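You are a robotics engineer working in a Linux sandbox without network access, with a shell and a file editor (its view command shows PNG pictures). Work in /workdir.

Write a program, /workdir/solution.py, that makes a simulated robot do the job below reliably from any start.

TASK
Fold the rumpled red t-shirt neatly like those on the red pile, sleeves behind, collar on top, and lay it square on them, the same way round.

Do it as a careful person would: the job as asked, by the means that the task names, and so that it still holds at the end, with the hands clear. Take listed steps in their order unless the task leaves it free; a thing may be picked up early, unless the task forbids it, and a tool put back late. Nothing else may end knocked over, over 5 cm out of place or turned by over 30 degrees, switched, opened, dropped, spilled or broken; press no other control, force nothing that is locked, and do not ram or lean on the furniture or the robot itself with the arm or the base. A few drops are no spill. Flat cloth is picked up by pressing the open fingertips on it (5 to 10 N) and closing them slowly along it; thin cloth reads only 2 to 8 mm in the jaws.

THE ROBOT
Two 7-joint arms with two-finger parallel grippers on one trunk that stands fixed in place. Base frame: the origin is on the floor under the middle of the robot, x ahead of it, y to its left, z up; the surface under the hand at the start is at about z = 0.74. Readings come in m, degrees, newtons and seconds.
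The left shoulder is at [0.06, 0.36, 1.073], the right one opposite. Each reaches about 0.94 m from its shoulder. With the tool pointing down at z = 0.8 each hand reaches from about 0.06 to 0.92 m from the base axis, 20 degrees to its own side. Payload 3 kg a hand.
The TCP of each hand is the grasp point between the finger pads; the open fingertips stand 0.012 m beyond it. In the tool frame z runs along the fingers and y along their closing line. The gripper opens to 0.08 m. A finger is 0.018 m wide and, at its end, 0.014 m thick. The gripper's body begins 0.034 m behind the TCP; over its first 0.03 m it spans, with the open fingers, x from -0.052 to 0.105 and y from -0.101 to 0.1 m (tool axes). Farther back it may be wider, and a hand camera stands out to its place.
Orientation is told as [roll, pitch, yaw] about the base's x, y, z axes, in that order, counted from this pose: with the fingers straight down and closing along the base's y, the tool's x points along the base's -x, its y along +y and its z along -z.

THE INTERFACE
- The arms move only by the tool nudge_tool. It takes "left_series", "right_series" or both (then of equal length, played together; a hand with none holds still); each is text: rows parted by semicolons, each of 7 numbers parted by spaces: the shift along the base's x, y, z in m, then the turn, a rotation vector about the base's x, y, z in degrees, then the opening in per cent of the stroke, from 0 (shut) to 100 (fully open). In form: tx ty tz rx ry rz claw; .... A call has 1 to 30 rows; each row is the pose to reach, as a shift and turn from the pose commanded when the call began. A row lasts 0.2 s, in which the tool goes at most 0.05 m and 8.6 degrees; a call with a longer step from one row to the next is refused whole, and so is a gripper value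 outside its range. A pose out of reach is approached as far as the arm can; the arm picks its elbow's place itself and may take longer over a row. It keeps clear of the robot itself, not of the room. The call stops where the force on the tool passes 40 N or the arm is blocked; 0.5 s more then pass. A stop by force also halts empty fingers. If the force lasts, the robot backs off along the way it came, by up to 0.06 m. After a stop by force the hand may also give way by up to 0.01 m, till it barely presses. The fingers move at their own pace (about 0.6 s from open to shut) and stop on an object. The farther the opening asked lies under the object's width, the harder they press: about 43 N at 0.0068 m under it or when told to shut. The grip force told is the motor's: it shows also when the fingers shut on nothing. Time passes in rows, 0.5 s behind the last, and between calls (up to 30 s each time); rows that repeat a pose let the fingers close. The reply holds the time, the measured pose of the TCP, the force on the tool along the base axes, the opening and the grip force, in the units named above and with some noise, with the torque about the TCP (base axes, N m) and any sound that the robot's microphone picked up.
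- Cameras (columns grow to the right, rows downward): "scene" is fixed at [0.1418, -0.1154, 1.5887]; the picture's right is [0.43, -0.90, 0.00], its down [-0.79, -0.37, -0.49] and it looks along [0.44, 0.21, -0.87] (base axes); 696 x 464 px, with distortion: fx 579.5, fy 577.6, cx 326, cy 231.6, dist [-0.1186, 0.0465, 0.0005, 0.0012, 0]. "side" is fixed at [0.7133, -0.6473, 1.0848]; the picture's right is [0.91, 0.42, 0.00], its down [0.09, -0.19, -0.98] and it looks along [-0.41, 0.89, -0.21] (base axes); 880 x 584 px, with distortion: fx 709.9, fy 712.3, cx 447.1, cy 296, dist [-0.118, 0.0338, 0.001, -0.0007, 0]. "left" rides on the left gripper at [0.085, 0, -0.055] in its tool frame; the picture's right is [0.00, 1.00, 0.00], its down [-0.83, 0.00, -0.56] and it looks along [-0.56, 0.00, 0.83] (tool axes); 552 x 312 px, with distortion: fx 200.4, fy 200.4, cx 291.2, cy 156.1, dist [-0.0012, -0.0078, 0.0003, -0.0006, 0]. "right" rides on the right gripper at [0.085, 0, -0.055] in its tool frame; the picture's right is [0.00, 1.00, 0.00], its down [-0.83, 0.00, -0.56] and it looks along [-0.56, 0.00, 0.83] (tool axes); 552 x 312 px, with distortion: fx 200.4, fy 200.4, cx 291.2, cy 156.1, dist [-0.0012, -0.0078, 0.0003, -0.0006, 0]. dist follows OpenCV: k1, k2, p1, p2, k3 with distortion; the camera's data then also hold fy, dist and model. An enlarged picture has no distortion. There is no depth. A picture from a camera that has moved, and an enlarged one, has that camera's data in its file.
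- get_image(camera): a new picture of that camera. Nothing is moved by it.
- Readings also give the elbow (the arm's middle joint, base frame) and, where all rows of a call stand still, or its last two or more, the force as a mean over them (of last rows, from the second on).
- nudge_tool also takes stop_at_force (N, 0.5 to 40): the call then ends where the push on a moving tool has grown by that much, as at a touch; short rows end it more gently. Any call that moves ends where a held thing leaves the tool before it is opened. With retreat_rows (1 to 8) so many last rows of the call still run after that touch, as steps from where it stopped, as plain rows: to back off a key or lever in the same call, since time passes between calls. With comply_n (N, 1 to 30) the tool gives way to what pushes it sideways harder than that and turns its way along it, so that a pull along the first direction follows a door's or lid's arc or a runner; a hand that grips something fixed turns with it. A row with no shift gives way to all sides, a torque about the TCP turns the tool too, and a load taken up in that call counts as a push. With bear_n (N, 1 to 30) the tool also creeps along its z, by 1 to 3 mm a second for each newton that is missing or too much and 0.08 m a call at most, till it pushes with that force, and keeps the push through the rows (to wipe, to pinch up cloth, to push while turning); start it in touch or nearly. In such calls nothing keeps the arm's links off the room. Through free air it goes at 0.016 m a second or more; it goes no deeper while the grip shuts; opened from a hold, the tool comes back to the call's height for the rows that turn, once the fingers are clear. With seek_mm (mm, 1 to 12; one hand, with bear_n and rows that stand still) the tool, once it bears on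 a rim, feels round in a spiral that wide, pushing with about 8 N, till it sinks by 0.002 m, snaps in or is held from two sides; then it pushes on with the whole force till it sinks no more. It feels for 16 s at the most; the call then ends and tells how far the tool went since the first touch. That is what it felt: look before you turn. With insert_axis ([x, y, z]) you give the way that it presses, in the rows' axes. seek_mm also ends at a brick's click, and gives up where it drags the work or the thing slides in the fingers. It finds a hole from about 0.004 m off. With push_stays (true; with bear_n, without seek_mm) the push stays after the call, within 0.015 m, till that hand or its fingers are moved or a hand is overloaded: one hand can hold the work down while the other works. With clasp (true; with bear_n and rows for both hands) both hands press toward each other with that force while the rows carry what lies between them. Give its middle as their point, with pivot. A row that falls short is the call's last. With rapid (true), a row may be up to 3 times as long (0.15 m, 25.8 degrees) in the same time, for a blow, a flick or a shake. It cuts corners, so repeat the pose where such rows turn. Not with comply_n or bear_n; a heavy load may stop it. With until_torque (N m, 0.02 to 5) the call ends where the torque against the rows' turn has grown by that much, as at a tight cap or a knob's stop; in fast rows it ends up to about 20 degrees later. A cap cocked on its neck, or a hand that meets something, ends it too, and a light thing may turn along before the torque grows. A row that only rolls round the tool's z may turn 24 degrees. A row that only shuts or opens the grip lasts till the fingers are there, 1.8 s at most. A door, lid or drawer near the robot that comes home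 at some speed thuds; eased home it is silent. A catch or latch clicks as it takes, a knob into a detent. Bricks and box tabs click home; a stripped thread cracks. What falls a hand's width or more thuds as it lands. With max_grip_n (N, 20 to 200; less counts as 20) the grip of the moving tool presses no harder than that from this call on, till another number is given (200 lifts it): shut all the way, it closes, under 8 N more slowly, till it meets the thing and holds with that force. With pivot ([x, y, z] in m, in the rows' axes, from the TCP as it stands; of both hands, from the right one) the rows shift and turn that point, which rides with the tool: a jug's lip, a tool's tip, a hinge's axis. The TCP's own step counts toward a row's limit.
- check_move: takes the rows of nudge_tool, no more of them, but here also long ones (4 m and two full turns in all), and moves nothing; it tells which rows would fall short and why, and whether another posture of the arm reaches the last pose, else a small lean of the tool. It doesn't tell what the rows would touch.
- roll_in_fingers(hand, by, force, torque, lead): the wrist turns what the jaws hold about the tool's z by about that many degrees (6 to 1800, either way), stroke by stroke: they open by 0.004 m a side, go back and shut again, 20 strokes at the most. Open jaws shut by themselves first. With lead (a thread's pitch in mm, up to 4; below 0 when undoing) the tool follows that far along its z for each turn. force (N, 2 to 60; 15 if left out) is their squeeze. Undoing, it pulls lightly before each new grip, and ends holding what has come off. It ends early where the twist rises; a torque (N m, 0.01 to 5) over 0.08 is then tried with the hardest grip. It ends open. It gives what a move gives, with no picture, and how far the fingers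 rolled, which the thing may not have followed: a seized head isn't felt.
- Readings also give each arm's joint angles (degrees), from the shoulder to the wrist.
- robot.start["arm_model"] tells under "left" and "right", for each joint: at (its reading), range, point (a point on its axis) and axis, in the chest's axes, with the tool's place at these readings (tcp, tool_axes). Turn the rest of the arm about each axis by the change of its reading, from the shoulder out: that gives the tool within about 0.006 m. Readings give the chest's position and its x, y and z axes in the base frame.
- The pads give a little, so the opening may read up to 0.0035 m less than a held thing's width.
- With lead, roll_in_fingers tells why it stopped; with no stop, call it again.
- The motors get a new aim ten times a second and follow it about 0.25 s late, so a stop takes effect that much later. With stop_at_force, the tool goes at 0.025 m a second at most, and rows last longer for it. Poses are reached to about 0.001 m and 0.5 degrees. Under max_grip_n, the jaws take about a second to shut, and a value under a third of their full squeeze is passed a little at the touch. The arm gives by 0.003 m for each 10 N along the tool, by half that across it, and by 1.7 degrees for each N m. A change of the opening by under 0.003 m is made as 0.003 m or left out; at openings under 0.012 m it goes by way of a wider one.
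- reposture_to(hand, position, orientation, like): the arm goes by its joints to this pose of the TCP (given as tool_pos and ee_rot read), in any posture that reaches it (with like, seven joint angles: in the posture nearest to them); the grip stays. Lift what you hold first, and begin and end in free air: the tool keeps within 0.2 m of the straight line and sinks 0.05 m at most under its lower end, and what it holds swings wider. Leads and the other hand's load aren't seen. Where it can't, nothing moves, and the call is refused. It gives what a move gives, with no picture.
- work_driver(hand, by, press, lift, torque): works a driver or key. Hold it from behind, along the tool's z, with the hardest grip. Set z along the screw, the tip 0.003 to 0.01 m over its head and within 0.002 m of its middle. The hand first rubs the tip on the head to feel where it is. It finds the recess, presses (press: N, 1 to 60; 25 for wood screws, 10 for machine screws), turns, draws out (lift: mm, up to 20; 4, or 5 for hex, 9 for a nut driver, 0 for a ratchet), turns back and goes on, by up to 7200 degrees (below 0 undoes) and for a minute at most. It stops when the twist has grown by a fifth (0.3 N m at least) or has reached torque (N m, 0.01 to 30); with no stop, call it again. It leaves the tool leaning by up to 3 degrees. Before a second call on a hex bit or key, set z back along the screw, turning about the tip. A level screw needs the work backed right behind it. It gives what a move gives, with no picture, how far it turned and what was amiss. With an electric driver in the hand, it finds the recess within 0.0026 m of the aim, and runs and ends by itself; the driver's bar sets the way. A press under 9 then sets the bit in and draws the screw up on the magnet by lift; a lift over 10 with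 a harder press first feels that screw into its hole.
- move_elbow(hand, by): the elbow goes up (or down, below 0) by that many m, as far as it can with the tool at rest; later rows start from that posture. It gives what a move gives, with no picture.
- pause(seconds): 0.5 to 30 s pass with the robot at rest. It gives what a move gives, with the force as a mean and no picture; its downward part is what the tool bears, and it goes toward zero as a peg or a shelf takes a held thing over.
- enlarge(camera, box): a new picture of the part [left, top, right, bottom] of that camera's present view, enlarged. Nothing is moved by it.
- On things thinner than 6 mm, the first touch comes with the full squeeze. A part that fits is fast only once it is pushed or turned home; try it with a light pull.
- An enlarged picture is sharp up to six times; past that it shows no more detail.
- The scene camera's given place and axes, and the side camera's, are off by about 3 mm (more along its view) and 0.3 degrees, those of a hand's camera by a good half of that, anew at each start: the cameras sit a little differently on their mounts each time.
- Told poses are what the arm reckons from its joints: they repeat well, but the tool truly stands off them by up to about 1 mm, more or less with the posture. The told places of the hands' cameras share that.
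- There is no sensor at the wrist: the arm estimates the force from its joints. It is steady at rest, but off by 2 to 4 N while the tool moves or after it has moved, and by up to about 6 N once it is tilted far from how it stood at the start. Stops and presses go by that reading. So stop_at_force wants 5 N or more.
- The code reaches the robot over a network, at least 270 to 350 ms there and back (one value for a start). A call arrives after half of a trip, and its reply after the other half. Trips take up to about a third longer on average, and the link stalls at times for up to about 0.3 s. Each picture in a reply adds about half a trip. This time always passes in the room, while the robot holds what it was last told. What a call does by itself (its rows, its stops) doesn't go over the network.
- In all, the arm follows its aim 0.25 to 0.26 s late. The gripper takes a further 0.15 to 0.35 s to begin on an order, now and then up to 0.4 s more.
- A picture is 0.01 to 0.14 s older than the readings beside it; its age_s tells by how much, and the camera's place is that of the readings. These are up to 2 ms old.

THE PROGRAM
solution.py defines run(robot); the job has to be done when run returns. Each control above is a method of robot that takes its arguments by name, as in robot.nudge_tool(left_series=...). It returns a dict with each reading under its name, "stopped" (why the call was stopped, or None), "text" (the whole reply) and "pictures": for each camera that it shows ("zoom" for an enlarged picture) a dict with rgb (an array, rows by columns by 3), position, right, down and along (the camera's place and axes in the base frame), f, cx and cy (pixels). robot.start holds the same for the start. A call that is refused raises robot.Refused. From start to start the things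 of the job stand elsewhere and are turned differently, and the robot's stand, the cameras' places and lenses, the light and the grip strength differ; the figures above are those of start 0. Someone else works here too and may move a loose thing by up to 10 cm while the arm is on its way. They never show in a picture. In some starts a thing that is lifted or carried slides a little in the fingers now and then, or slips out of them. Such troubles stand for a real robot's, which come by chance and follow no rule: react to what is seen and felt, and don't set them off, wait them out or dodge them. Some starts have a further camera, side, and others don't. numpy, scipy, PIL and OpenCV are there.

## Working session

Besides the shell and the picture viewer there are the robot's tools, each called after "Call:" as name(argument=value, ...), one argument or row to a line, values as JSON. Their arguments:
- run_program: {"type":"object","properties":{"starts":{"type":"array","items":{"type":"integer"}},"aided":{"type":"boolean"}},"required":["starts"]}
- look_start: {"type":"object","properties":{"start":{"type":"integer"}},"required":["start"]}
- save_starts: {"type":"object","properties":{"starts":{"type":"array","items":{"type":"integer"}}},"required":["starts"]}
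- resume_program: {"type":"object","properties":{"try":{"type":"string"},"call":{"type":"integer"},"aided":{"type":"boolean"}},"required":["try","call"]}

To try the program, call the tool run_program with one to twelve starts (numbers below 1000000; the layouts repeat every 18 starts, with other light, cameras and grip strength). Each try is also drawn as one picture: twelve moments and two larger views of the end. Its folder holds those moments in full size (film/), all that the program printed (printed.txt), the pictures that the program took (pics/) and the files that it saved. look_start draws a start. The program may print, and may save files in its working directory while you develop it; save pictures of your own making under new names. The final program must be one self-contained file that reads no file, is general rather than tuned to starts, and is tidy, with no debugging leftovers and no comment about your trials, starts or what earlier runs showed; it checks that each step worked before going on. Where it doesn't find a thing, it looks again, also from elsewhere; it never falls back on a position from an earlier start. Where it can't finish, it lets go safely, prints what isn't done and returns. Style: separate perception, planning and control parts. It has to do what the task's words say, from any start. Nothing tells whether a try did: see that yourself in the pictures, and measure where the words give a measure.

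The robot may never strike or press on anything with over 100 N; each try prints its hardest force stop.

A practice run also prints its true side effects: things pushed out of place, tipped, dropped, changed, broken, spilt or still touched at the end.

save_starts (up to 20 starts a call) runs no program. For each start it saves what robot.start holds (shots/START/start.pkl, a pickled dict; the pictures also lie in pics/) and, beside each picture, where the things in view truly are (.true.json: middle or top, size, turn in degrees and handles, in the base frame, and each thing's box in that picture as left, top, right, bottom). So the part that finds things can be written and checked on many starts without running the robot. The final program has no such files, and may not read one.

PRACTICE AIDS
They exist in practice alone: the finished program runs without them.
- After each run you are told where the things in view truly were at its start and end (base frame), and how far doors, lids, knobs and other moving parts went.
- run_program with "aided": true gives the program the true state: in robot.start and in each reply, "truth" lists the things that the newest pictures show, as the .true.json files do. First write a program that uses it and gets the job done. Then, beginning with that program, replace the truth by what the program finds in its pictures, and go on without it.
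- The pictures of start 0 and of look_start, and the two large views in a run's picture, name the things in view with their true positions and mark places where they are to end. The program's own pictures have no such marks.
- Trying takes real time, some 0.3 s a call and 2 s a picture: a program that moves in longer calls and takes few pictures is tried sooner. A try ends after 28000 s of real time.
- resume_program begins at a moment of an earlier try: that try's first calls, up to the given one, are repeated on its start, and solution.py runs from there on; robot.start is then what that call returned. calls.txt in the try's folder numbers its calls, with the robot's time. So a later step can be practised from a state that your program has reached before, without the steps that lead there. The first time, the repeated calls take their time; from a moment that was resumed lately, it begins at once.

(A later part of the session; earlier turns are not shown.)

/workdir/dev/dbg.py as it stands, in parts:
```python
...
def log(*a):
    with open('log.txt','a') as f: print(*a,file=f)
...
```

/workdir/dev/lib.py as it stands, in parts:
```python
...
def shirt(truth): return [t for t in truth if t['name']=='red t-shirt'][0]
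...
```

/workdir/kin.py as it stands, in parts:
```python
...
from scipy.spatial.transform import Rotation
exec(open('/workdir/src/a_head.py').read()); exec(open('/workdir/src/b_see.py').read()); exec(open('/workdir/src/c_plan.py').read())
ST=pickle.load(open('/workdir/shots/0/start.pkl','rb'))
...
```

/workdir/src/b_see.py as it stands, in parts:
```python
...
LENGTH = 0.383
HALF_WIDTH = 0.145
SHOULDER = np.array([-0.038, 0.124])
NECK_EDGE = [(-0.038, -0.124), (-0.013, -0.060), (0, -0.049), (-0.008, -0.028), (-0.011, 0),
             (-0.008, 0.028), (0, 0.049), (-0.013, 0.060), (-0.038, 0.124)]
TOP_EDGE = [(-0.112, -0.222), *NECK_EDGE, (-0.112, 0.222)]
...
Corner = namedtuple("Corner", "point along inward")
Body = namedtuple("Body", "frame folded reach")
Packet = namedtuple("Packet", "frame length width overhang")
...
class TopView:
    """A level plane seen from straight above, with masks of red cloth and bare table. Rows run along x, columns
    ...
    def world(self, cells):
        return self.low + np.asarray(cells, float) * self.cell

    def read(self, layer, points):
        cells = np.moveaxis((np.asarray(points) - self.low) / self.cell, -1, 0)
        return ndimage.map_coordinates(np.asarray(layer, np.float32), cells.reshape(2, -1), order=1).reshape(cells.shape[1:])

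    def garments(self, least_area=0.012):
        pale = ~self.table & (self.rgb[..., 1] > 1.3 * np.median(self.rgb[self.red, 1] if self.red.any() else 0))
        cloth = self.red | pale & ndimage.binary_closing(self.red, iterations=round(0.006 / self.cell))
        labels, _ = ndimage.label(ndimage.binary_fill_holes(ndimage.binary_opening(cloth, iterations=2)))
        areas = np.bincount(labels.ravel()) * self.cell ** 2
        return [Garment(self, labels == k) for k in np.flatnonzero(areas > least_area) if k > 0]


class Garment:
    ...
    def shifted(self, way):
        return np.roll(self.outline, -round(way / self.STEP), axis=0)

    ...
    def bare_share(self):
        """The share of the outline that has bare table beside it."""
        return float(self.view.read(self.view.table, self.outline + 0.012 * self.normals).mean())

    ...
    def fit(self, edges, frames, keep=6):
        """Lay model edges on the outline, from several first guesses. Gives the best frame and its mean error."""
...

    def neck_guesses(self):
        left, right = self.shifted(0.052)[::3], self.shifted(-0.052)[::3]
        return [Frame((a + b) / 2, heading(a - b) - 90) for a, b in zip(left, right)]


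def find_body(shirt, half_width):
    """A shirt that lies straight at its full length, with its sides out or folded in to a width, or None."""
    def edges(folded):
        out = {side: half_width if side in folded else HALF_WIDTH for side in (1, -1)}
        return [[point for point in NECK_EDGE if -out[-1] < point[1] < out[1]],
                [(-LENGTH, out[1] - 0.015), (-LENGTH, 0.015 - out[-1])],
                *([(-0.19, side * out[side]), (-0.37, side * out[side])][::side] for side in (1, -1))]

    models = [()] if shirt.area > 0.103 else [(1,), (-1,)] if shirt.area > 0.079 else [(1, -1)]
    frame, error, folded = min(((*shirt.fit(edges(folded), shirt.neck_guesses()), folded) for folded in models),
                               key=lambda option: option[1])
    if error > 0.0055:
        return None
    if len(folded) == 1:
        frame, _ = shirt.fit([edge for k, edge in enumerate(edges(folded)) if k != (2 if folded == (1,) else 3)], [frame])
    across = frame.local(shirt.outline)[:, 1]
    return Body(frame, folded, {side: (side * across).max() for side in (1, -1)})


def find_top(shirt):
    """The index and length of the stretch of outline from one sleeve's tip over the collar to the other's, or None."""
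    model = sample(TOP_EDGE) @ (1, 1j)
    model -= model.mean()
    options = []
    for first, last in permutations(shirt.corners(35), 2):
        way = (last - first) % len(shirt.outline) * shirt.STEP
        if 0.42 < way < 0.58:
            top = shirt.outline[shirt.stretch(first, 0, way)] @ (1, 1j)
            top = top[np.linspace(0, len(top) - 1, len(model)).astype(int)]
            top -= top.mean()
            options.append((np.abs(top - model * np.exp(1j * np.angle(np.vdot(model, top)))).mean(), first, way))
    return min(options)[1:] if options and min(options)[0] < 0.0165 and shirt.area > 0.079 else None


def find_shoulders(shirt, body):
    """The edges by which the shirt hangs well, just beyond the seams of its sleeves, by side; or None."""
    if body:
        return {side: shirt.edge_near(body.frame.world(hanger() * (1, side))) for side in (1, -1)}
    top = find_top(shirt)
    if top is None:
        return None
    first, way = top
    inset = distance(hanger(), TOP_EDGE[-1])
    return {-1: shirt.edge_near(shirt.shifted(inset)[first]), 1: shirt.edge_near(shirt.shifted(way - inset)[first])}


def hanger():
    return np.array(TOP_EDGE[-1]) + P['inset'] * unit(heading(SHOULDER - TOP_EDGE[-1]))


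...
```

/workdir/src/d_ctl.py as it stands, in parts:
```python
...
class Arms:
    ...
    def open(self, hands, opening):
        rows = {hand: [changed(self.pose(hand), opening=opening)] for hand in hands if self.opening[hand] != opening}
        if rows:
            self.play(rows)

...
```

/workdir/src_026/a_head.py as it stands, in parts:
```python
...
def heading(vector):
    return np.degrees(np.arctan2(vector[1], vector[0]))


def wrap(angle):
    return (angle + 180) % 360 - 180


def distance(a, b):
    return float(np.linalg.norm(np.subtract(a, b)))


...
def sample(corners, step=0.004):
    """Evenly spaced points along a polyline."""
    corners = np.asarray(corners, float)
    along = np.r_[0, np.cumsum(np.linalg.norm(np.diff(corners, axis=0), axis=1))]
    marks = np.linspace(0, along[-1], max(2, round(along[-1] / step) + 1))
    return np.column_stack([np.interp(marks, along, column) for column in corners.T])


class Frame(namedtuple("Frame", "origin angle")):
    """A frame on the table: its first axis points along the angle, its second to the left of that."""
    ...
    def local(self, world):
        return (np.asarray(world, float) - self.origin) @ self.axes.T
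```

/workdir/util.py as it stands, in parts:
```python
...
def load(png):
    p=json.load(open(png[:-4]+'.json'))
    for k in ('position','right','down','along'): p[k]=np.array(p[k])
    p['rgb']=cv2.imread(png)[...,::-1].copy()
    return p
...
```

View /workdir/view/a.png

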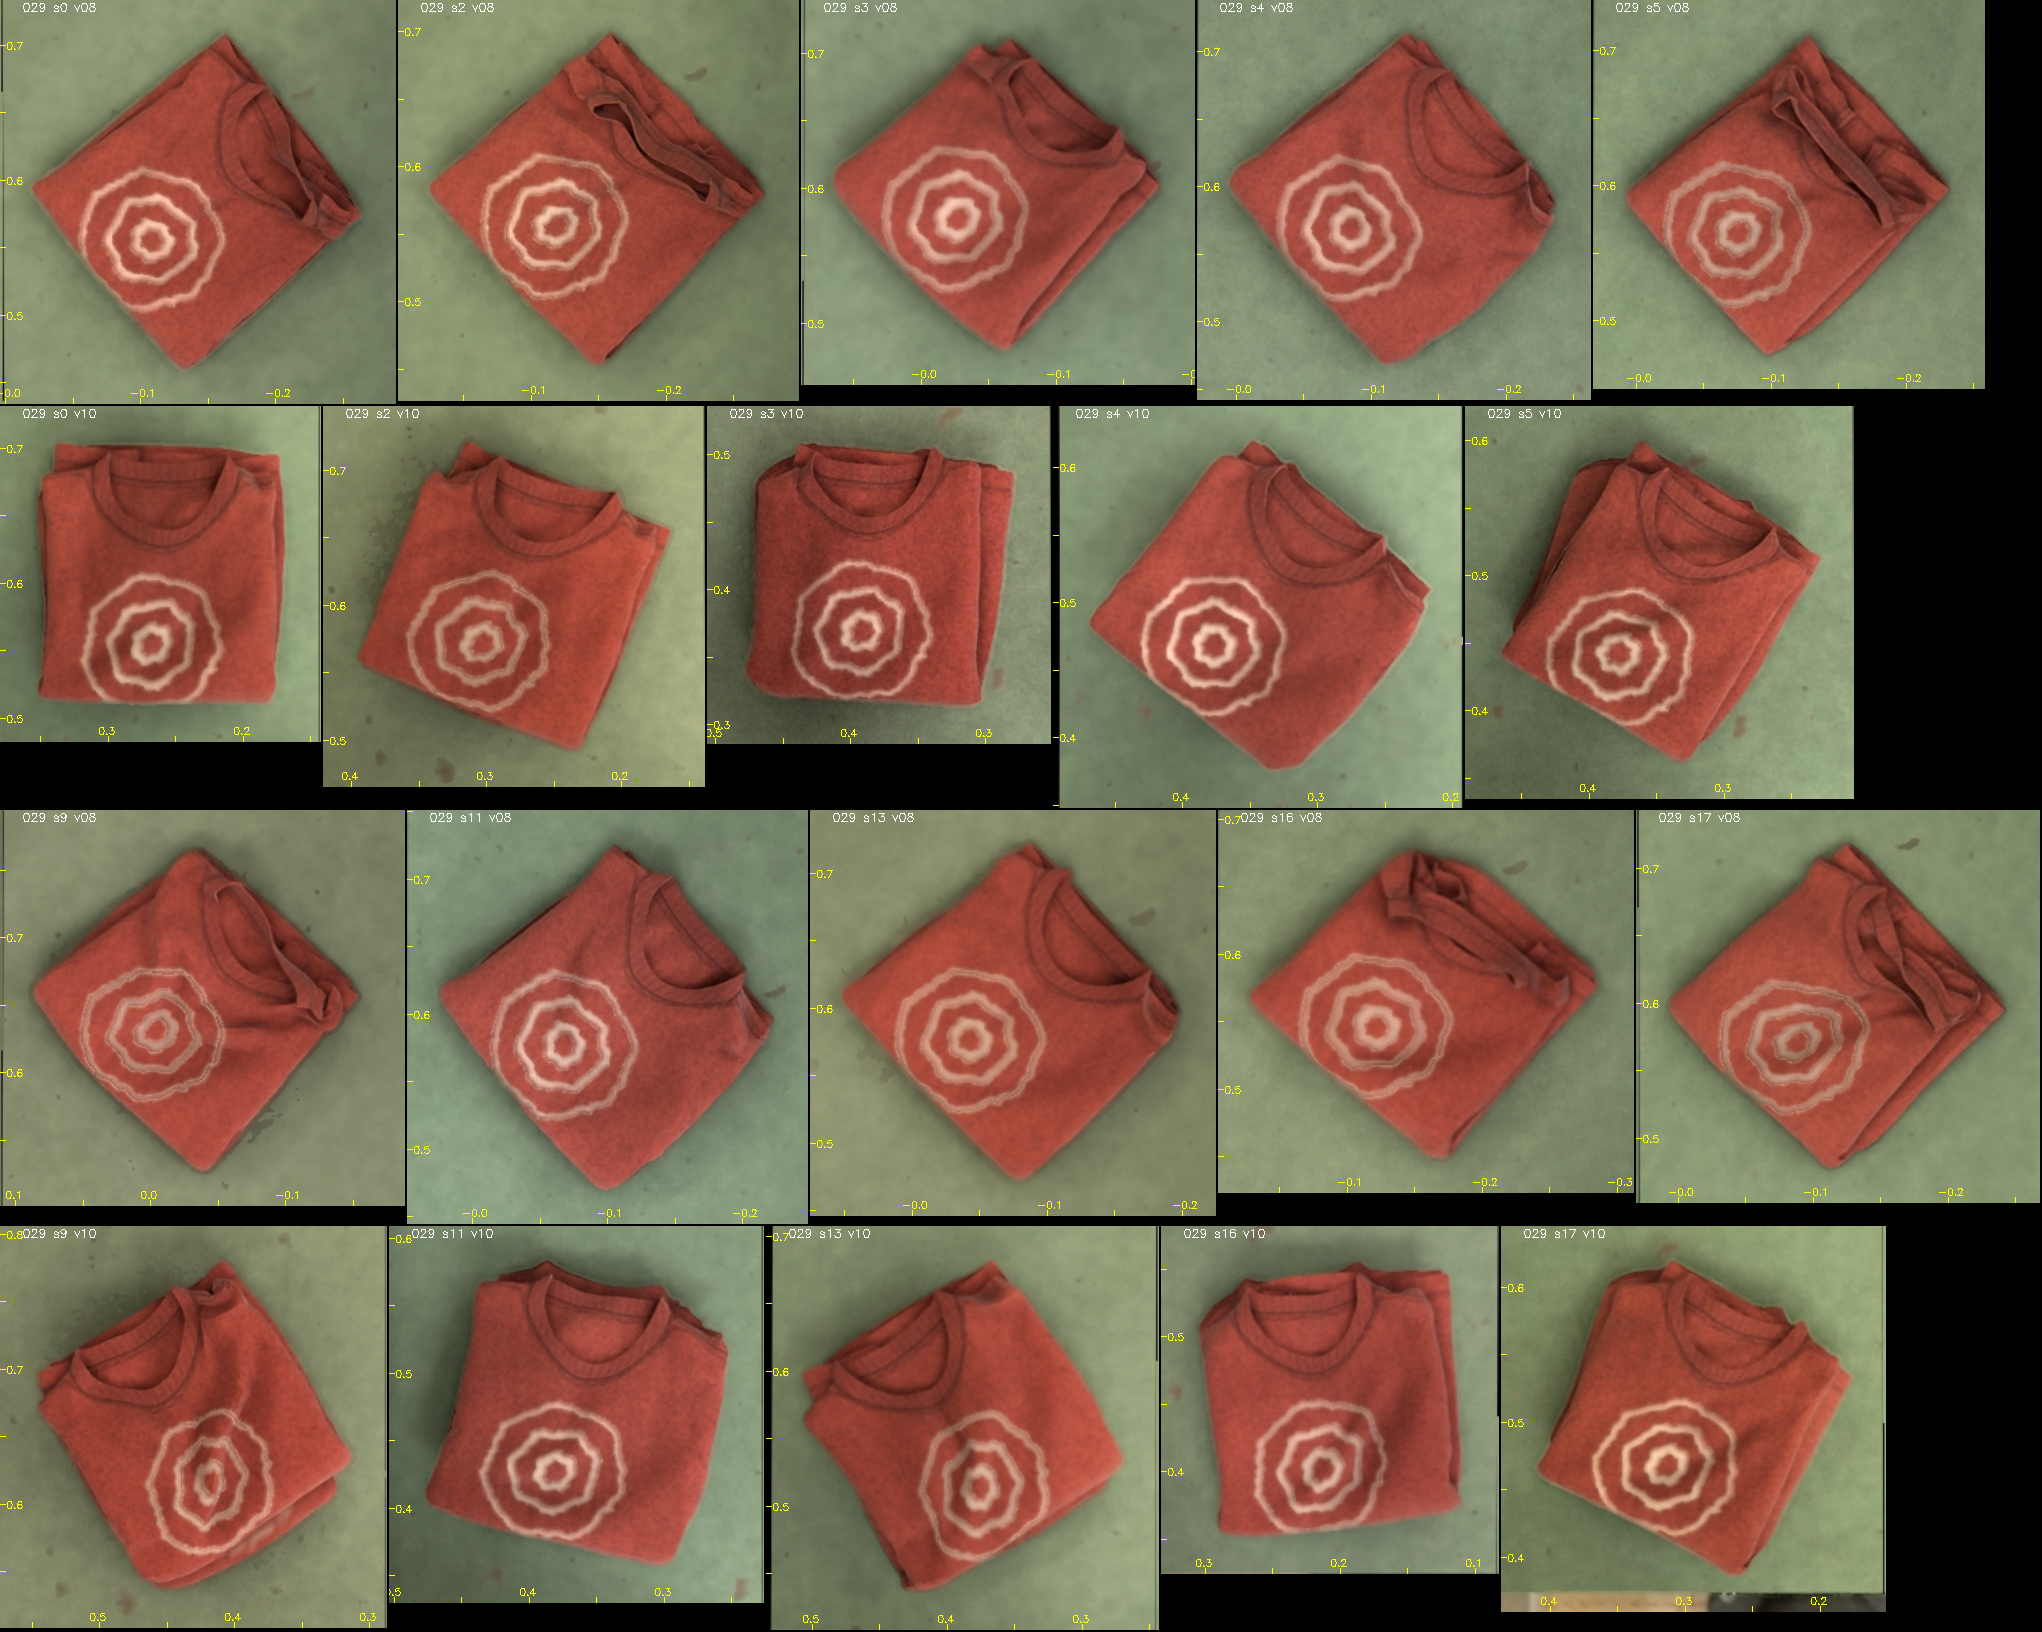

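```bash
cd /workdir && rm -rf src_029 && cp -r src src_029 && python3 - <<'E'
import re
p='src/b_see.py'; s=open(p).read()
s=s.replace('''HALF_WIDTH = 0.145
SHOULDER = np.array([-0.038, 0.124])
''','''HALF_WIDTH = 0.143
HANGER = np.array([-0.058, 0.151])      # on the top edge of a sleeve, just beyond its seam
''')
s=s.replace('''Body = namedtuple("Body", "frame folded reach")''','''Body = namedtuple("Body", "frame folded straight smooth")''')
s=re.sub(r'    def bare_share.*?\n\n','',s,flags=re.S,count=1)
s=s.replace('''    def neck_guesses(self):
        left, right = self.shifted(0.052)[::3], self.shifted(-0.052)[::3]
        return [Frame((a + b) / 2, heading(a - b) - 90) for a, b in zip(left, right)]
''','''    def gaps(self, frame, edge):
        """How far the points of a model edge lie from the outline."""
        return self.tree.query(frame.world(sample(edge)))[0]

    def frame_guesses(self, half_width):
        """Frames that take some stretch of the outline for the neck or for the hem."""
        def chords(way):
            return [Frame((a + b) / 2, heading(a - b) - 90)
                    for a, b in zip(self.shifted(way)[::3], self.shifted(-way)[::3])]

        return chords(0.052) + [Frame(hem.world((-LENGTH, 0)), hem.angle + 180) for hem in chords(half_width - 0.015)]
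''')
a=s.index('def find_body'); b=s.index('def find_top')
s=s[:a]+'''def find_body(shirt, half_width):
    """A shirt that lies at its full length, with its sides out or folded in to a width, or None. It is straight where
    all its edges are in their places, and smooth where its sleeves and hem corners are spread out too."""
    def model(folded):
        out = {side: half_width if side in folded else HALF_WIDTH for side in (1, -1)}
        edges = {side: [(-0.19, side * out[side]), (-0.37, side * out[side])][::side] for side in (1, -1)}
        edges["neck"] = [point for point in NECK_EDGE if -out[-1] < point[1] < out[1]]
        edges["hem"] = [(-LENGTH, out[1] - 0.015), (-LENGTH, 0.015 - out[-1])]
        return edges

    models = [()] if shirt.area > 0.103 else [(), (1,), (-1,)] if shirt.area > 0.079 else [(1, -1)]
    guesses = shirt.frame_guesses(half_width)
    frame, error, folded = min(((*shirt.fit(model(folded).values(), guesses), folded) for folded in models),
                               key=lambda option: option[1])
    edges = model(folded)
    if len(folded) == 1:
        frame, _ = shirt.fit([edge for name, edge in edges.items() if name not in folded], [frame])
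    along, across = frame.local(shirt.outline).T
    sleeves = [(side * across[along > -0.2]).max(initial=0) for side in (1, -1) if side not in folded]
    if error > 0.0075 or min(sleeves, default=1) < 0.165:
        return None
    corners = [[(-LENGTH + 0.07, side * HALF_WIDTH), (-LENGTH, side * HALF_WIDTH)] for side in (1, -1)]
    straight = max(shirt.gaps(frame, edge).mean() for name, edge in edges.items() if name not in folded) < 0.009
    smooth = not folded and min(sleeves) > 0.205 and max(shirt.gaps(frame, edge).max() for edge in corners) < 0.012
    return Body(frame, folded, straight, straight and smooth)


'''+s[b:]
s=s.replace('hanger() * (1, side)','HANGER * (1, side)').replace('distance(hanger(), TOP_EDGE[-1])','distance(HANGER, TOP_EDGE[-1])')
s=re.sub(r'def hanger\(\):.*?\n\n\n','',s,flags=re.S,count=1)
s=s.replace('''    if body:
        return {side: shirt.edge_near''','''    if body and not body.folded:
        return {side: shirt.edge_near''')
open(p,'w').write(s)
E
cat > bt.py <<'E'
# bt.py runs : find_body on all saved views
import sys,glob,time,numpy as np
exec(open('/workdir/src/a_head.py').read()); exec(open('/workdir/src/b_see.py').read())
def load_view(f):
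    z=np.load(f); v=TopView.__new__(TopView); v.low=z['low']; v.cell=0.001; v.rgb=z['rgb'].astype(np.float32); v.red=z['red']; v.table=z['table']; return v
for pat in sys.argv[1:]:
  for d in sorted(glob.glob('runs/'+pat)):
    o=[]
    for f in sorted(glob.glob(d+'/v*.npz'))[3:8]:
        g=max(load_view(f).garments(),key=lambda g:g.area)
        if g.area<0.045: continue
        b=find_body(g,0.087)
        if not b: o.append('%s a%.3f -%s'%(f[-6:-4],g.area,'T' if find_top(g) else '')); continue
        c=[g.gaps(b.frame,[(-LENGTH + 0.07, side * HALF_WIDTH), (-LENGTH, side * HALF_WIDTH)]).max()*1e3 for side in(1,-1)]
        ac=b.frame.local(g.outline)[:,1]
        o.append('%s a%.3f %.0f %s %s%s'%(f[-6:-4],g.area,b.frame.angle,''.join('%+d'%k for k in b.folded),'s' if b.straight else 'x','S' if b.smooth else '')+('' if b.folded else ' c%.0f,%.0f r%.0f,%.0f'%(*c,ac.max()*1e3,-ac.min()*1e3)))
    print(d[5:],' | '.join(o))
E
time python3 bt.py '029_*'
```

```text
029_start0 04 a0.102 103 +1 x | 05 a0.117 134  s c2,4 r226,196 | 06 a0.088 132 +1 s | 07 a0.063 131 +1-1 s
029_start11 04 a0.105 -T | 05 a0.118 133  sS c6,2 r221,225 | 06 a0.095 130 +1 s | 07 a0.070 132 +1-1 s
029_start12 04 a0.095 -T | 05 a0.105 135  x c3,3 r217,224 | 06 a0.116 108  sS c9,9 r216,222 | 07 a0.116 108  sS c9,9 r216,222 | 08 a0.116 108  sS c9,9 r216,222
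029_start13 04 a0.101 104 +1 x | 05 a0.114 134  s c6,6 r193,201 | 06 a0.090 133 +1 s | 07 a0.068 134 +1-1 s
029_start16 04 a0.099 -T | 05 a0.115 135  s c3,26 r216,196 | 06 a0.089 133 +1 s | 07 a0.065 -46 +1-1 s
029_start17 04 a0.102 -T | 05 a0.117 135  sS c9,3 r217,229 | 06 a0.089 133 +1 s | 07 a0.063 135 +1-1 s
029_start2 04 a0.100 -T | 05 a0.114 134  sS c6,9 r210,209 | 06 a0.086 132 +1 s | 07 a0.066 133 +1-1 s
029_start3 04 a0.098 103 +1 x | 05 a0.114 134  s c4,14 r225,201 | 06 a0.085 133 +1 s | 07 a0.061 135 +1-1 s
029_start4 04 a0.098 104 +1 x | 05 a0.112 134  s c3,14 r210,195 | 06 a0.087 132 +1 s | 07 a0.067 133 +1-1 s
029_start5 04 a0.096 104 +1 x | 05 a0.115 134  s c5,18 r223,221 | 06 a0.086 133 +1 s | 07 a0.058 131 +1-1 s
029_start7 04 a0.101 -T | 05 a0.117 149  s c2,21 r219,226 | 06 a0.090 150 +1 s | 07 a0.091 150 +1 s | 08 a0.090 148 +1 s
029_start9 04 a0.100 -166 +1 x | 05 a0.117 135  sS c3,10 r223,220 | 06 a0.091 135 +1 s | 07 a0.067 138 +1-1 s
real	0m39.439s
user	0m38.215s
sys	0m0.420s
```

```bash
cd /workdir && python3 - <<'E'
import re
p='src/b_see.py'; s=open(p).read()
s=s.replace('''    def frame_guesses(self, half_width):
        """Frames that take some stretch of the outline for the neck or for the hem."""
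        def chords(way):
            return [Frame((a + b) / 2, heading(a - b) - 90)
                    for a, b in zip(self.shifted(way)[::3], self.shifted(-way)[::3])]

        return chords(0.052) + [Frame(hem.world((-LENGTH, 0)), hem.angle + 180) for hem in chords(half_width - 0.015)]
''','''    def chords(self, way):
        """Frames on chords of the outline that span twice a way along it, pointing outward."""
        return [Frame((a + b) / 2, heading(a - b) - 90) for a, b in zip(self.shifted(way)[::3], self.shifted(-way)[::3])]
''')
a=s.index('def find_body'); b=s.index('def find_top')
s=s[:a]+'''def body_edges(out):
    """The model's edges for a shirt whose sides lie so far out from its middle."""
    edges = {side: [(-0.19, side * out[side]), (-0.37, side * out[side])][::side] for side in (1, -1)}
    edges["neck"] = [point for point in NECK_EDGE if -out[-1] < point[1] < out[1]]
    edges["hem"] = [(-LENGTH, out[1] - 0.015), (-LENGTH, 0.015 - out[-1])]
    return edges


def find_open_body(shirt):
    """A shirt that lies spread out, or None. It is straight where its edges are all in their places, and smooth where
    its sleeves and hem corners are out as well."""
    if shirt.area < 0.095:
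        return None
    edges = body_edges({1: HALF_WIDTH, -1: HALF_WIDTH})
    from_hem = [Frame(hem.world((-LENGTH, 0)), hem.angle + 180) for hem in shirt.chords(HALF_WIDTH - 0.015)]
    frame, error = shirt.fit(edges.values(), shirt.chords(0.052) + from_hem)
    along, across = frame.local(shirt.outline).T
    sleeve = min((side * across[along > -0.2]).max(initial=0) for side in (1, -1))
    if error > 0.007 or sleeve < 0.165:
        return None
    straight = sleeve > 0.175 and max(shirt.gaps(frame, edge).mean() for edge in edges.values()) < 0.009
    corner = max(shirt.gaps(frame, [(-LENGTH + 0.07, side * HALF_WIDTH), (-LENGTH, side * HALF_WIDTH)]).max()
                 for side in (1, -1))
    return Body(frame, (), straight, straight and sleeve > 0.205 and corner < 0.015)


def find_folded_body(shirt, half_width, angle):
    """A shirt that lies at its full length along about an angle, with one or both sides folded in, or None."""
    guesses = [frame for frame in shirt.chords(0.052) if abs(wrap(frame.angle - angle)) < 45]
    options = []
    for folded in [(1,), (-1,)] if shirt.area > 0.079 else [(1, -1)]:
        edges = body_edges({side: half_width if side in folded else HALF_WIDTH for side in (1, -1)})
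        options.append((*shirt.fit(edges.values(), guesses), folded, edges))
    frame, error, folded, edges = min(options, key=lambda option: option[1])
    if len(folded) == 1:
        frame, _ = shirt.fit([edge for name, edge in edges.items() if name not in folded], [frame])
    strays = max((side * frame.local(shirt.outline)[:, 1]).max() for side in folded) - half_width
    return Body(frame, folded, True, True) if error < 0.0065 and strays < 0.03 else None


'''+s[b:]
open(p,'w').write(s)
s=open('bt.py').read()
s=s.replace("b=find_body(g,0.087)","b=find_open_body(g) or find_folded_body(g,0.087,142)")
open('bt.py','w').write(s)
E
time python3 bt.py '029_*' '020_start1*' | sed 's/ a0\.[0-9]*//g'
```

```text
029_start0 04 -T | 05 134  s c2,4 r226,196 | 06 132 +1 sS | 07 131 +1-1 sS
029_start11 04 -T | 05 133  sS c6,2 r221,225 | 06 130 +1 sS | 07 132 +1-1 sS
029_start12 04 -T | 05 135  x c3,3 r217,224 | 06 108  sS c9,9 r216,222 | 07 108  sS c9,9 r216,222 | 08 108  sS c9,9 r216,222
029_start13 04 -T | 05 134  s c6,6 r193,201 | 06 133 +1 sS | 07 134 +1-1 sS
029_start16 04 -T | 05 135  s c3,26 r216,196 | 06 133 +1 sS | 07 134 +1-1 sS
029_start17 04 -T | 05 135  sS c9,3 r217,229 | 06 133 +1 sS | 07 135 +1-1 sS
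029_start2 04 -T | 05 134  sS c6,9 r210,209 | 06 132 +1 sS | 07 133 +1-1 sS
029_start3 04 -T | 05 134  s c4,14 r225,201 | 06 133 +1 sS | 07 135 +1-1 sS
029_start4 04 -T | 05 134  s c3,14 r210,195 | 06 132 +1 sS | 07 133 +1-1 sS
029_start5 04 -T | 05 134  s c5,18 r223,221 | 06 133 +1 sS | 07 132 +1-1 sS
029_start7 04 -T | 05 149  s c2,21 r219,226 | 06 150 +1 sS | 07 150 +1 sS | 08 148 +1 sS
029_start9 04 -T | 05 135  sS c3,10 r223,220 | 06 135 +1 sS | 07 138 +1-1 sS
020_start11 04 -T | 05 119  x c8,30 r222,186 | 06 - | 07 134  s c1,3 r232,175 | 08 133 +1 sS
020_start14 04 -T | 05 135  s c10,17 r199,196 | 06 135 +1 sS | 07 136 +1-1 sS
020_start16 04 -T | 05 137  s c9,3 r211,178 | 06 136 +1 sS | 07 136 +1-1 sS
020_start17 04 -T | 05 -
real	0m25.478s
user	0m25.159s
sys	0m0.301s
```

```bash
cd /workdir && cat > /tmp/q.py <<'E'
import sys,pickle,numpy as np,cv2,glob
exec(open('/workdir/src/a_head.py').read()); exec(open('/workdir/src/b_see.py').read())
T=[]
for n in range(18):
    p=pickle.load(open(f'shots/{n}/start.pkl','rb'))['pictures']['scene']
    v=TopView([p],0.745,(0.2,-0.5),(1.0,0.6),0.0035)
    im=v.rgb.copy(); im[v.table]=im[v.table]*0.5+(0,110,0); im[v.red]=im[v.red]*0.5+(120,0,0)
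    T.append(np.clip(im,0,255).astype(np.uint8)[::-1,::-1])
cv2.imwrite('view/a.png',np.vstack([np.hstack(T[i:i+6]) for i in range(0,18,6)])[...,::-1])
E
python3 /tmp/q.py; grep -h '^> find_shoulders {' runs/02[0-9]_start*/log.txt | python3 -c "
import sys,re,numpy as np
o=[]
for l in sys.stdin:
    d={int(a):np.array([float(b),float(c)]) for a,b,c in re.findall(r'(-?1):E\[\((\S+) (\S+)\)',l)}; v=d[1]-d[-1]; o.append(round((np.degrees(np.arctan2(v[1],v[0]))-90)%360))
print(sorted(o))"
```

```text
[109, 109, 109, 109, 109, 110, 110, 118, 119, 119, 120, 120, 120, 120, 121, 121, 121, 122, 122]
```

View /workdir/view/a.png

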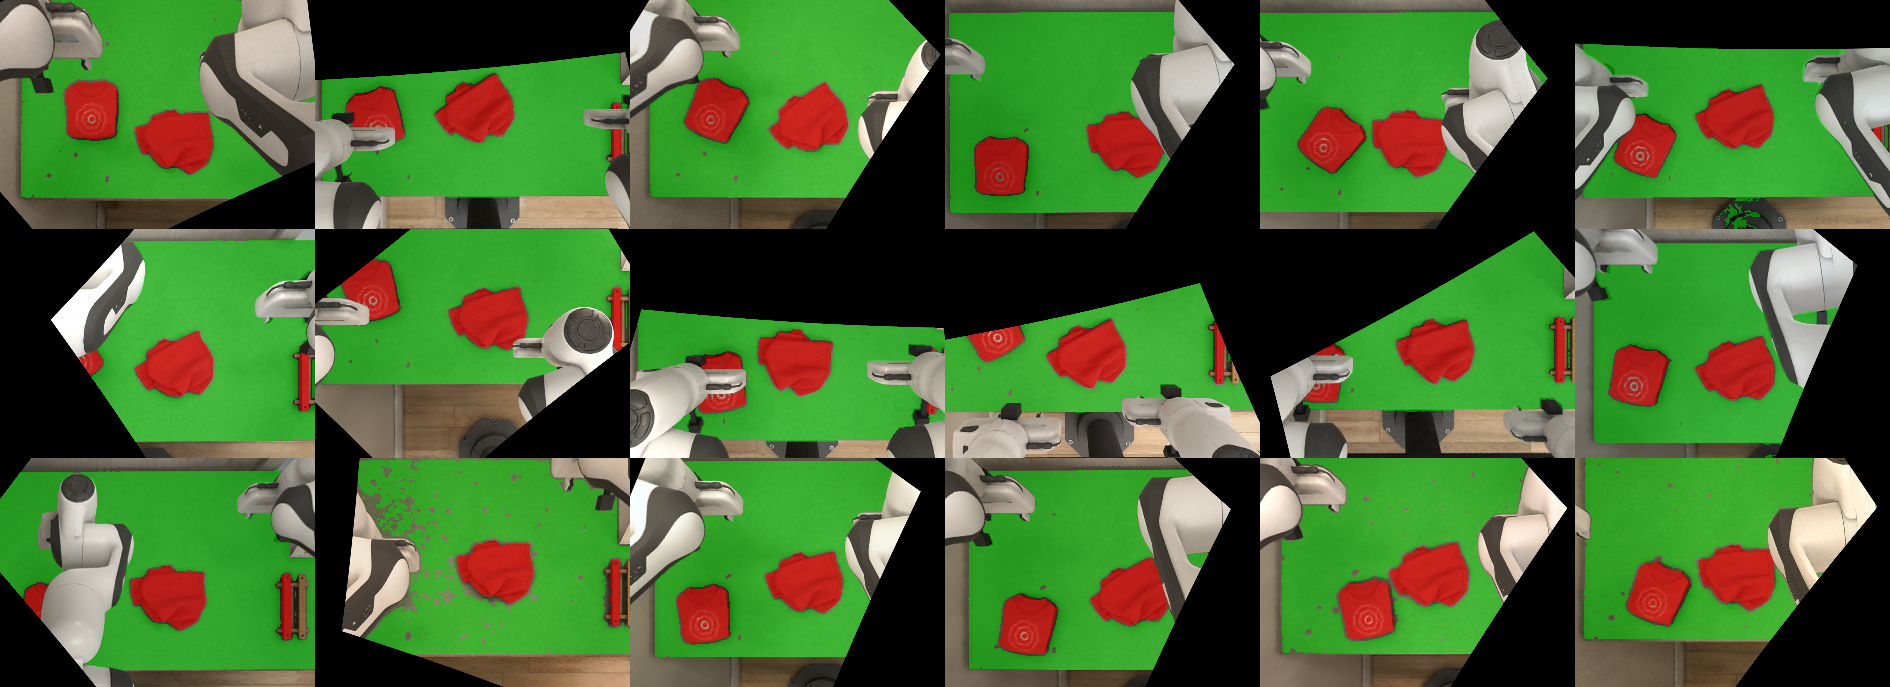

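Call:
save_starts(
  starts=[100,101,102,103,104,105,106,107,108,109,110,111,112,113,114,115,116,117,118,119],
)

```text
shots/100: start.pkl, pics/000_scene.true.json, pics/000_right.true.json, pics/000_left.true.json, pics/000_side.true.json
shots/101: start.pkl, pics/000_scene.true.json, pics/000_right.true.json, pics/000_left.true.json, pics/000_side.true.json
shots/102: start.pkl, pics/000_scene.true.json, pics/000_right.true.json, pics/000_left.true.json, pics/000_side.true.json
shots/103: start.pkl, pics/000_scene.true.json, pics/000_right.true.json, pics/000_left.true.json, pics/000_side.true.json
shots/104: start.pkl, pics/000_scene.true.json, pics/000_right.true.json, pics/000_left.true.json, pics/000_side.true.json
shots/105: start.pkl, pics/000_scene.true.json, pics/000_right.true.json, pics/000_left.true.json, pics/000_side.true.json
shots/106: start.pkl, pics/000_scene.true.json, pics/000_right.true.json, pics/000_left.true.json, pics/000_side.true.json
shots/107: start.pkl, pics/000_scene.true.json, pics/000_right.true.json, pics/000_left.true.json, pics/000_side.true.json
shots/108: start.pkl, pics/000_scene.true.json, pics/000_right.true.json, pics/000_left.true.json, pics/000_side.true.json
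shots/109: start.pkl, pics/000_scene.true.json, pics/000_right.true.json, pics/000_left.true.json, pics/000_side.true.json
shots/110: start.pkl, pics/000_scene.true.json, pics/000_right.true.json, pics/000_left.true.json, pics/000_side.true.json
shots/111: start.pkl, pics/000_scene.true.json, pics/000_right.true.json, pics/000_left.true.json, pics/000_side.true.json
shots/112: start.pkl, pics/000_scene.true.json, pics/000_right.true.json, pics/000_left.true.json, pics/000_side.true.json
shots/113: start.pkl, pics/000_scene.true.json, pics/000_right.true.json, pics/000_left.true.json, pics/000_side.true.json
shots/114: start.pkl, pics/000_scene.true.json, pics/000_right.true.json, pics/000_left.true.json, pics/000_side.true.json
shots/115: start.pkl, pics/000_scene.true.json, pics/000_right.true.json, pics/000_left.true.json, pics/000_side.true.json
shots/116: start.pkl, pics/000_scene.true.json, pics/000_right.true.json, pics/000_left.true.json, pics/000_side.true.json
shots/117: start.pkl, pics/000_scene.true.json, pics/000_right.true.json, pics/000_left.true.json, pics/000_side.true.json
shots/118: start.pkl, pics/000_scene.true.json, pics/000_right.true.json, pics/000_left.true.json, pics/000_side.true.json
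shots/119: start.pkl, pics/000_scene.true.json, pics/000_right.true.json, pics/000_left.true.json, pics/000_side.true.json
```

Call:
save_starts(
  starts=[120,121,122,123,124,125,126,127,128,129,130,131,132,133,134,135,136,137,138,139],
)

```text
shots/120: start.pkl, pics/000_scene.true.json, pics/000_right.true.json, pics/000_left.true.json, pics/000_side.true.json
shots/121: start.pkl, pics/000_scene.true.json, pics/000_right.true.json, pics/000_left.true.json, pics/000_side.true.json
shots/122: start.pkl, pics/000_scene.true.json, pics/000_right.true.json, pics/000_left.true.json, pics/000_side.true.json
shots/123: start.pkl, pics/000_scene.true.json, pics/000_right.true.json, pics/000_left.true.json, pics/000_side.true.json
shots/124: start.pkl, pics/000_scene.true.json, pics/000_right.true.json, pics/000_left.true.json, pics/000_side.true.json
shots/125: start.pkl, pics/000_scene.true.json, pics/000_right.true.json, pics/000_left.true.json, pics/000_side.true.json
shots/126: start.pkl, pics/000_scene.true.json, pics/000_right.true.json, pics/000_left.true.json, pics/000_side.true.json
shots/127: start.pkl, pics/000_scene.true.json, pics/000_right.true.json, pics/000_left.true.json, pics/000_side.true.json
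shots/128: start.pkl, pics/000_scene.true.json, pics/000_right.true.json, pics/000_left.true.json, pics/000_side.true.json
shots/129: start.pkl, pics/000_scene.true.json, pics/000_right.true.json, pics/000_left.true.json, pics/000_side.true.json
shots/130: start.pkl, pics/000_scene.true.json, pics/000_right.true.json, pics/000_left.true.json, pics/000_side.true.json
shots/131: start.pkl, pics/000_scene.true.json, pics/000_right.true.json, pics/000_left.true.json, pics/000_side.true.json
shots/132: start.pkl, pics/000_scene.true.json, pics/000_right.true.json, pics/000_left.true.json, pics/000_side.true.json
shots/133: start.pkl, pics/000_scene.true.json, pics/000_right.true.json, pics/000_left.true.json, pics/000_side.true.json
shots/134: start.pkl, pics/000_scene.true.json, pics/000_right.true.json, pics/000_left.true.json, pics/000_side.true.json
shots/135: start.pkl, pics/000_scene.true.json, pics/000_right.true.json, pics/000_left.true.json, pics/000_side.true.json
shots/136: start.pkl, pics/000_scene.true.json, pics/000_right.true.json, pics/000_left.true.json, pics/000_side.true.json
shots/137: start.pkl, pics/000_scene.true.json, pics/000_right.true.json, pics/000_left.true.json, pics/000_side.true.json
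shots/138: start.pkl, pics/000_scene.true.json, pics/000_right.true.json, pics/000_left.true.json, pics/000_side.true.json
shots/139: start.pkl, pics/000_scene.true.json, pics/000_right.true.json, pics/000_left.true.json, pics/000_side.true.json
```

```bash
cd /workdir && cat > /tmp/q.py <<'E'
import sys,pickle,numpy as np,cv2,glob,json
exec(open('/workdir/src/a_head.py').read()); exec(open('/workdir/src/b_see.py').read())
rows=[]
for n in list(range(18))+list(range(100,140)):
    st=pickle.load(open(f'shots/{n}/start.pkl','rb'))
    c=[t for t in json.load(open(f'shots/{n}/pics/000_scene.true.json'))['things'] if t['name']=='red t-shirt'][0]['centre']
    for cam in ('scene','left','right'):
        v=TopView([st['pictures'][cam]],0.75,np.array(c[:2])-0.22,np.array(c[:2])+0.22,0.002)
        gs=v.garments(0.005)
        if not gs: print(n,cam,'none'); continue
        g=max(gs,key=lambda g:g.area); rgb=cv2.GaussianBlur(v.rgb,(0,0),1)
        inner=ndimage.binary_erosion(g.mask,iterations=4); ring=ndimage.binary_dilation(g.mask,iterations=30)&~ndimage.binary_dilation(v.red,iterations=10)&(rgb.sum(2)>30)
        f=lambda m:(np.log((rgb[m,0]+1)/(rgb[m,1]+1)),np.log((rgb[m,2]+1)/(rgb[m,1]+1)))
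        ur,vr=f(inner); ut,vt=f(ring)
        rows.append((n,cam,np.median(ut),np.median(vt),np.percentile(ur,2),np.median(ur),np.median(vr),np.median(rgb[ring,1]),np.median(rgb[inner,0]),v.table[ring].mean()))
A=np.array([r[2:] for r in rows]); np.set_printoptions(precision=2,suppress=True)
print('table u, v | red u2%, u, v | table g, red r | table share'); print(np.percentile(A,[0,5,50,95,100],axis=0))
print('red-table u',np.percentile(A[:,3]-A[:,0],[0,50,100]),'v',np.percentile(A[:,4]-A[:,1],[0,50,100]))
for r in sorted(rows,key=lambda r:-r[2])[:8]: print(r[:2],np.array(r[2:]))
for r in sorted(rows,key=lambda r:-r[3])[:4]: print(r[:2],np.array(r[2:]))
E
python3 /tmp/q.py
```

```text
table u, v | red u2%, u, v | table g, red r | table share
[[ -0.2   -0.33   0.48   0.66  -0.27  96.66 107.23   0.  ]
 [ -0.15  -0.3    0.53   0.7   -0.23 103.   119.48   0.75]
 [ -0.09  -0.24   0.64   0.78  -0.17 126.89 143.06   0.99]
 [ -0.04  -0.19   0.73   0.84  -0.12 153.11 170.87   1.  ]
 [  0.06  -0.16   0.79   0.94  -0.09 178.85 205.91   1.  ]]
red-table u [0.78 0.87 0.91] v [0.05 0.07 0.08]
(107, 'right') [  0.06  -0.32   0.79   0.94  -0.27 110.54 146.     0.  ]
(126, 'left') [ -0.01  -0.32   0.7    0.86  -0.26 118.25 147.6    0.1 ]
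(102, 'left') [ -0.02  -0.28   0.63   0.82  -0.21 128.13 156.13   0.25]
(123, 'left') [ -0.02  -0.3    0.67   0.82  -0.23 119.84 146.83   0.27]
(105, 'left') [ -0.03  -0.26   0.67   0.84  -0.2  121.44 145.26   0.85]
(13, 'scene') [ -0.03  -0.3    0.72   0.84  -0.23 128.45 152.05   0.89]
(108, 'scene') [ -0.03  -0.26   0.73   0.85  -0.21 117.09 149.02   0.8 ]
(105, 'scene') [ -0.03  -0.26   0.75   0.84  -0.21 141.52 162.17   0.98]
(121, 'right') [ -0.19  -0.16   0.56   0.7   -0.09 122.9  131.92   1.  ]
(121, 'left') [ -0.15  -0.17   0.51   0.69  -0.09 143.5  153.18   1.  ]
(133, 'left') [ -0.1   -0.17   0.5    0.68  -0.09 142.67 159.19   1.  ]
(129, 'right') [ -0.15  -0.17   0.59   0.73  -0.1  128.55 140.67   0.99]
```

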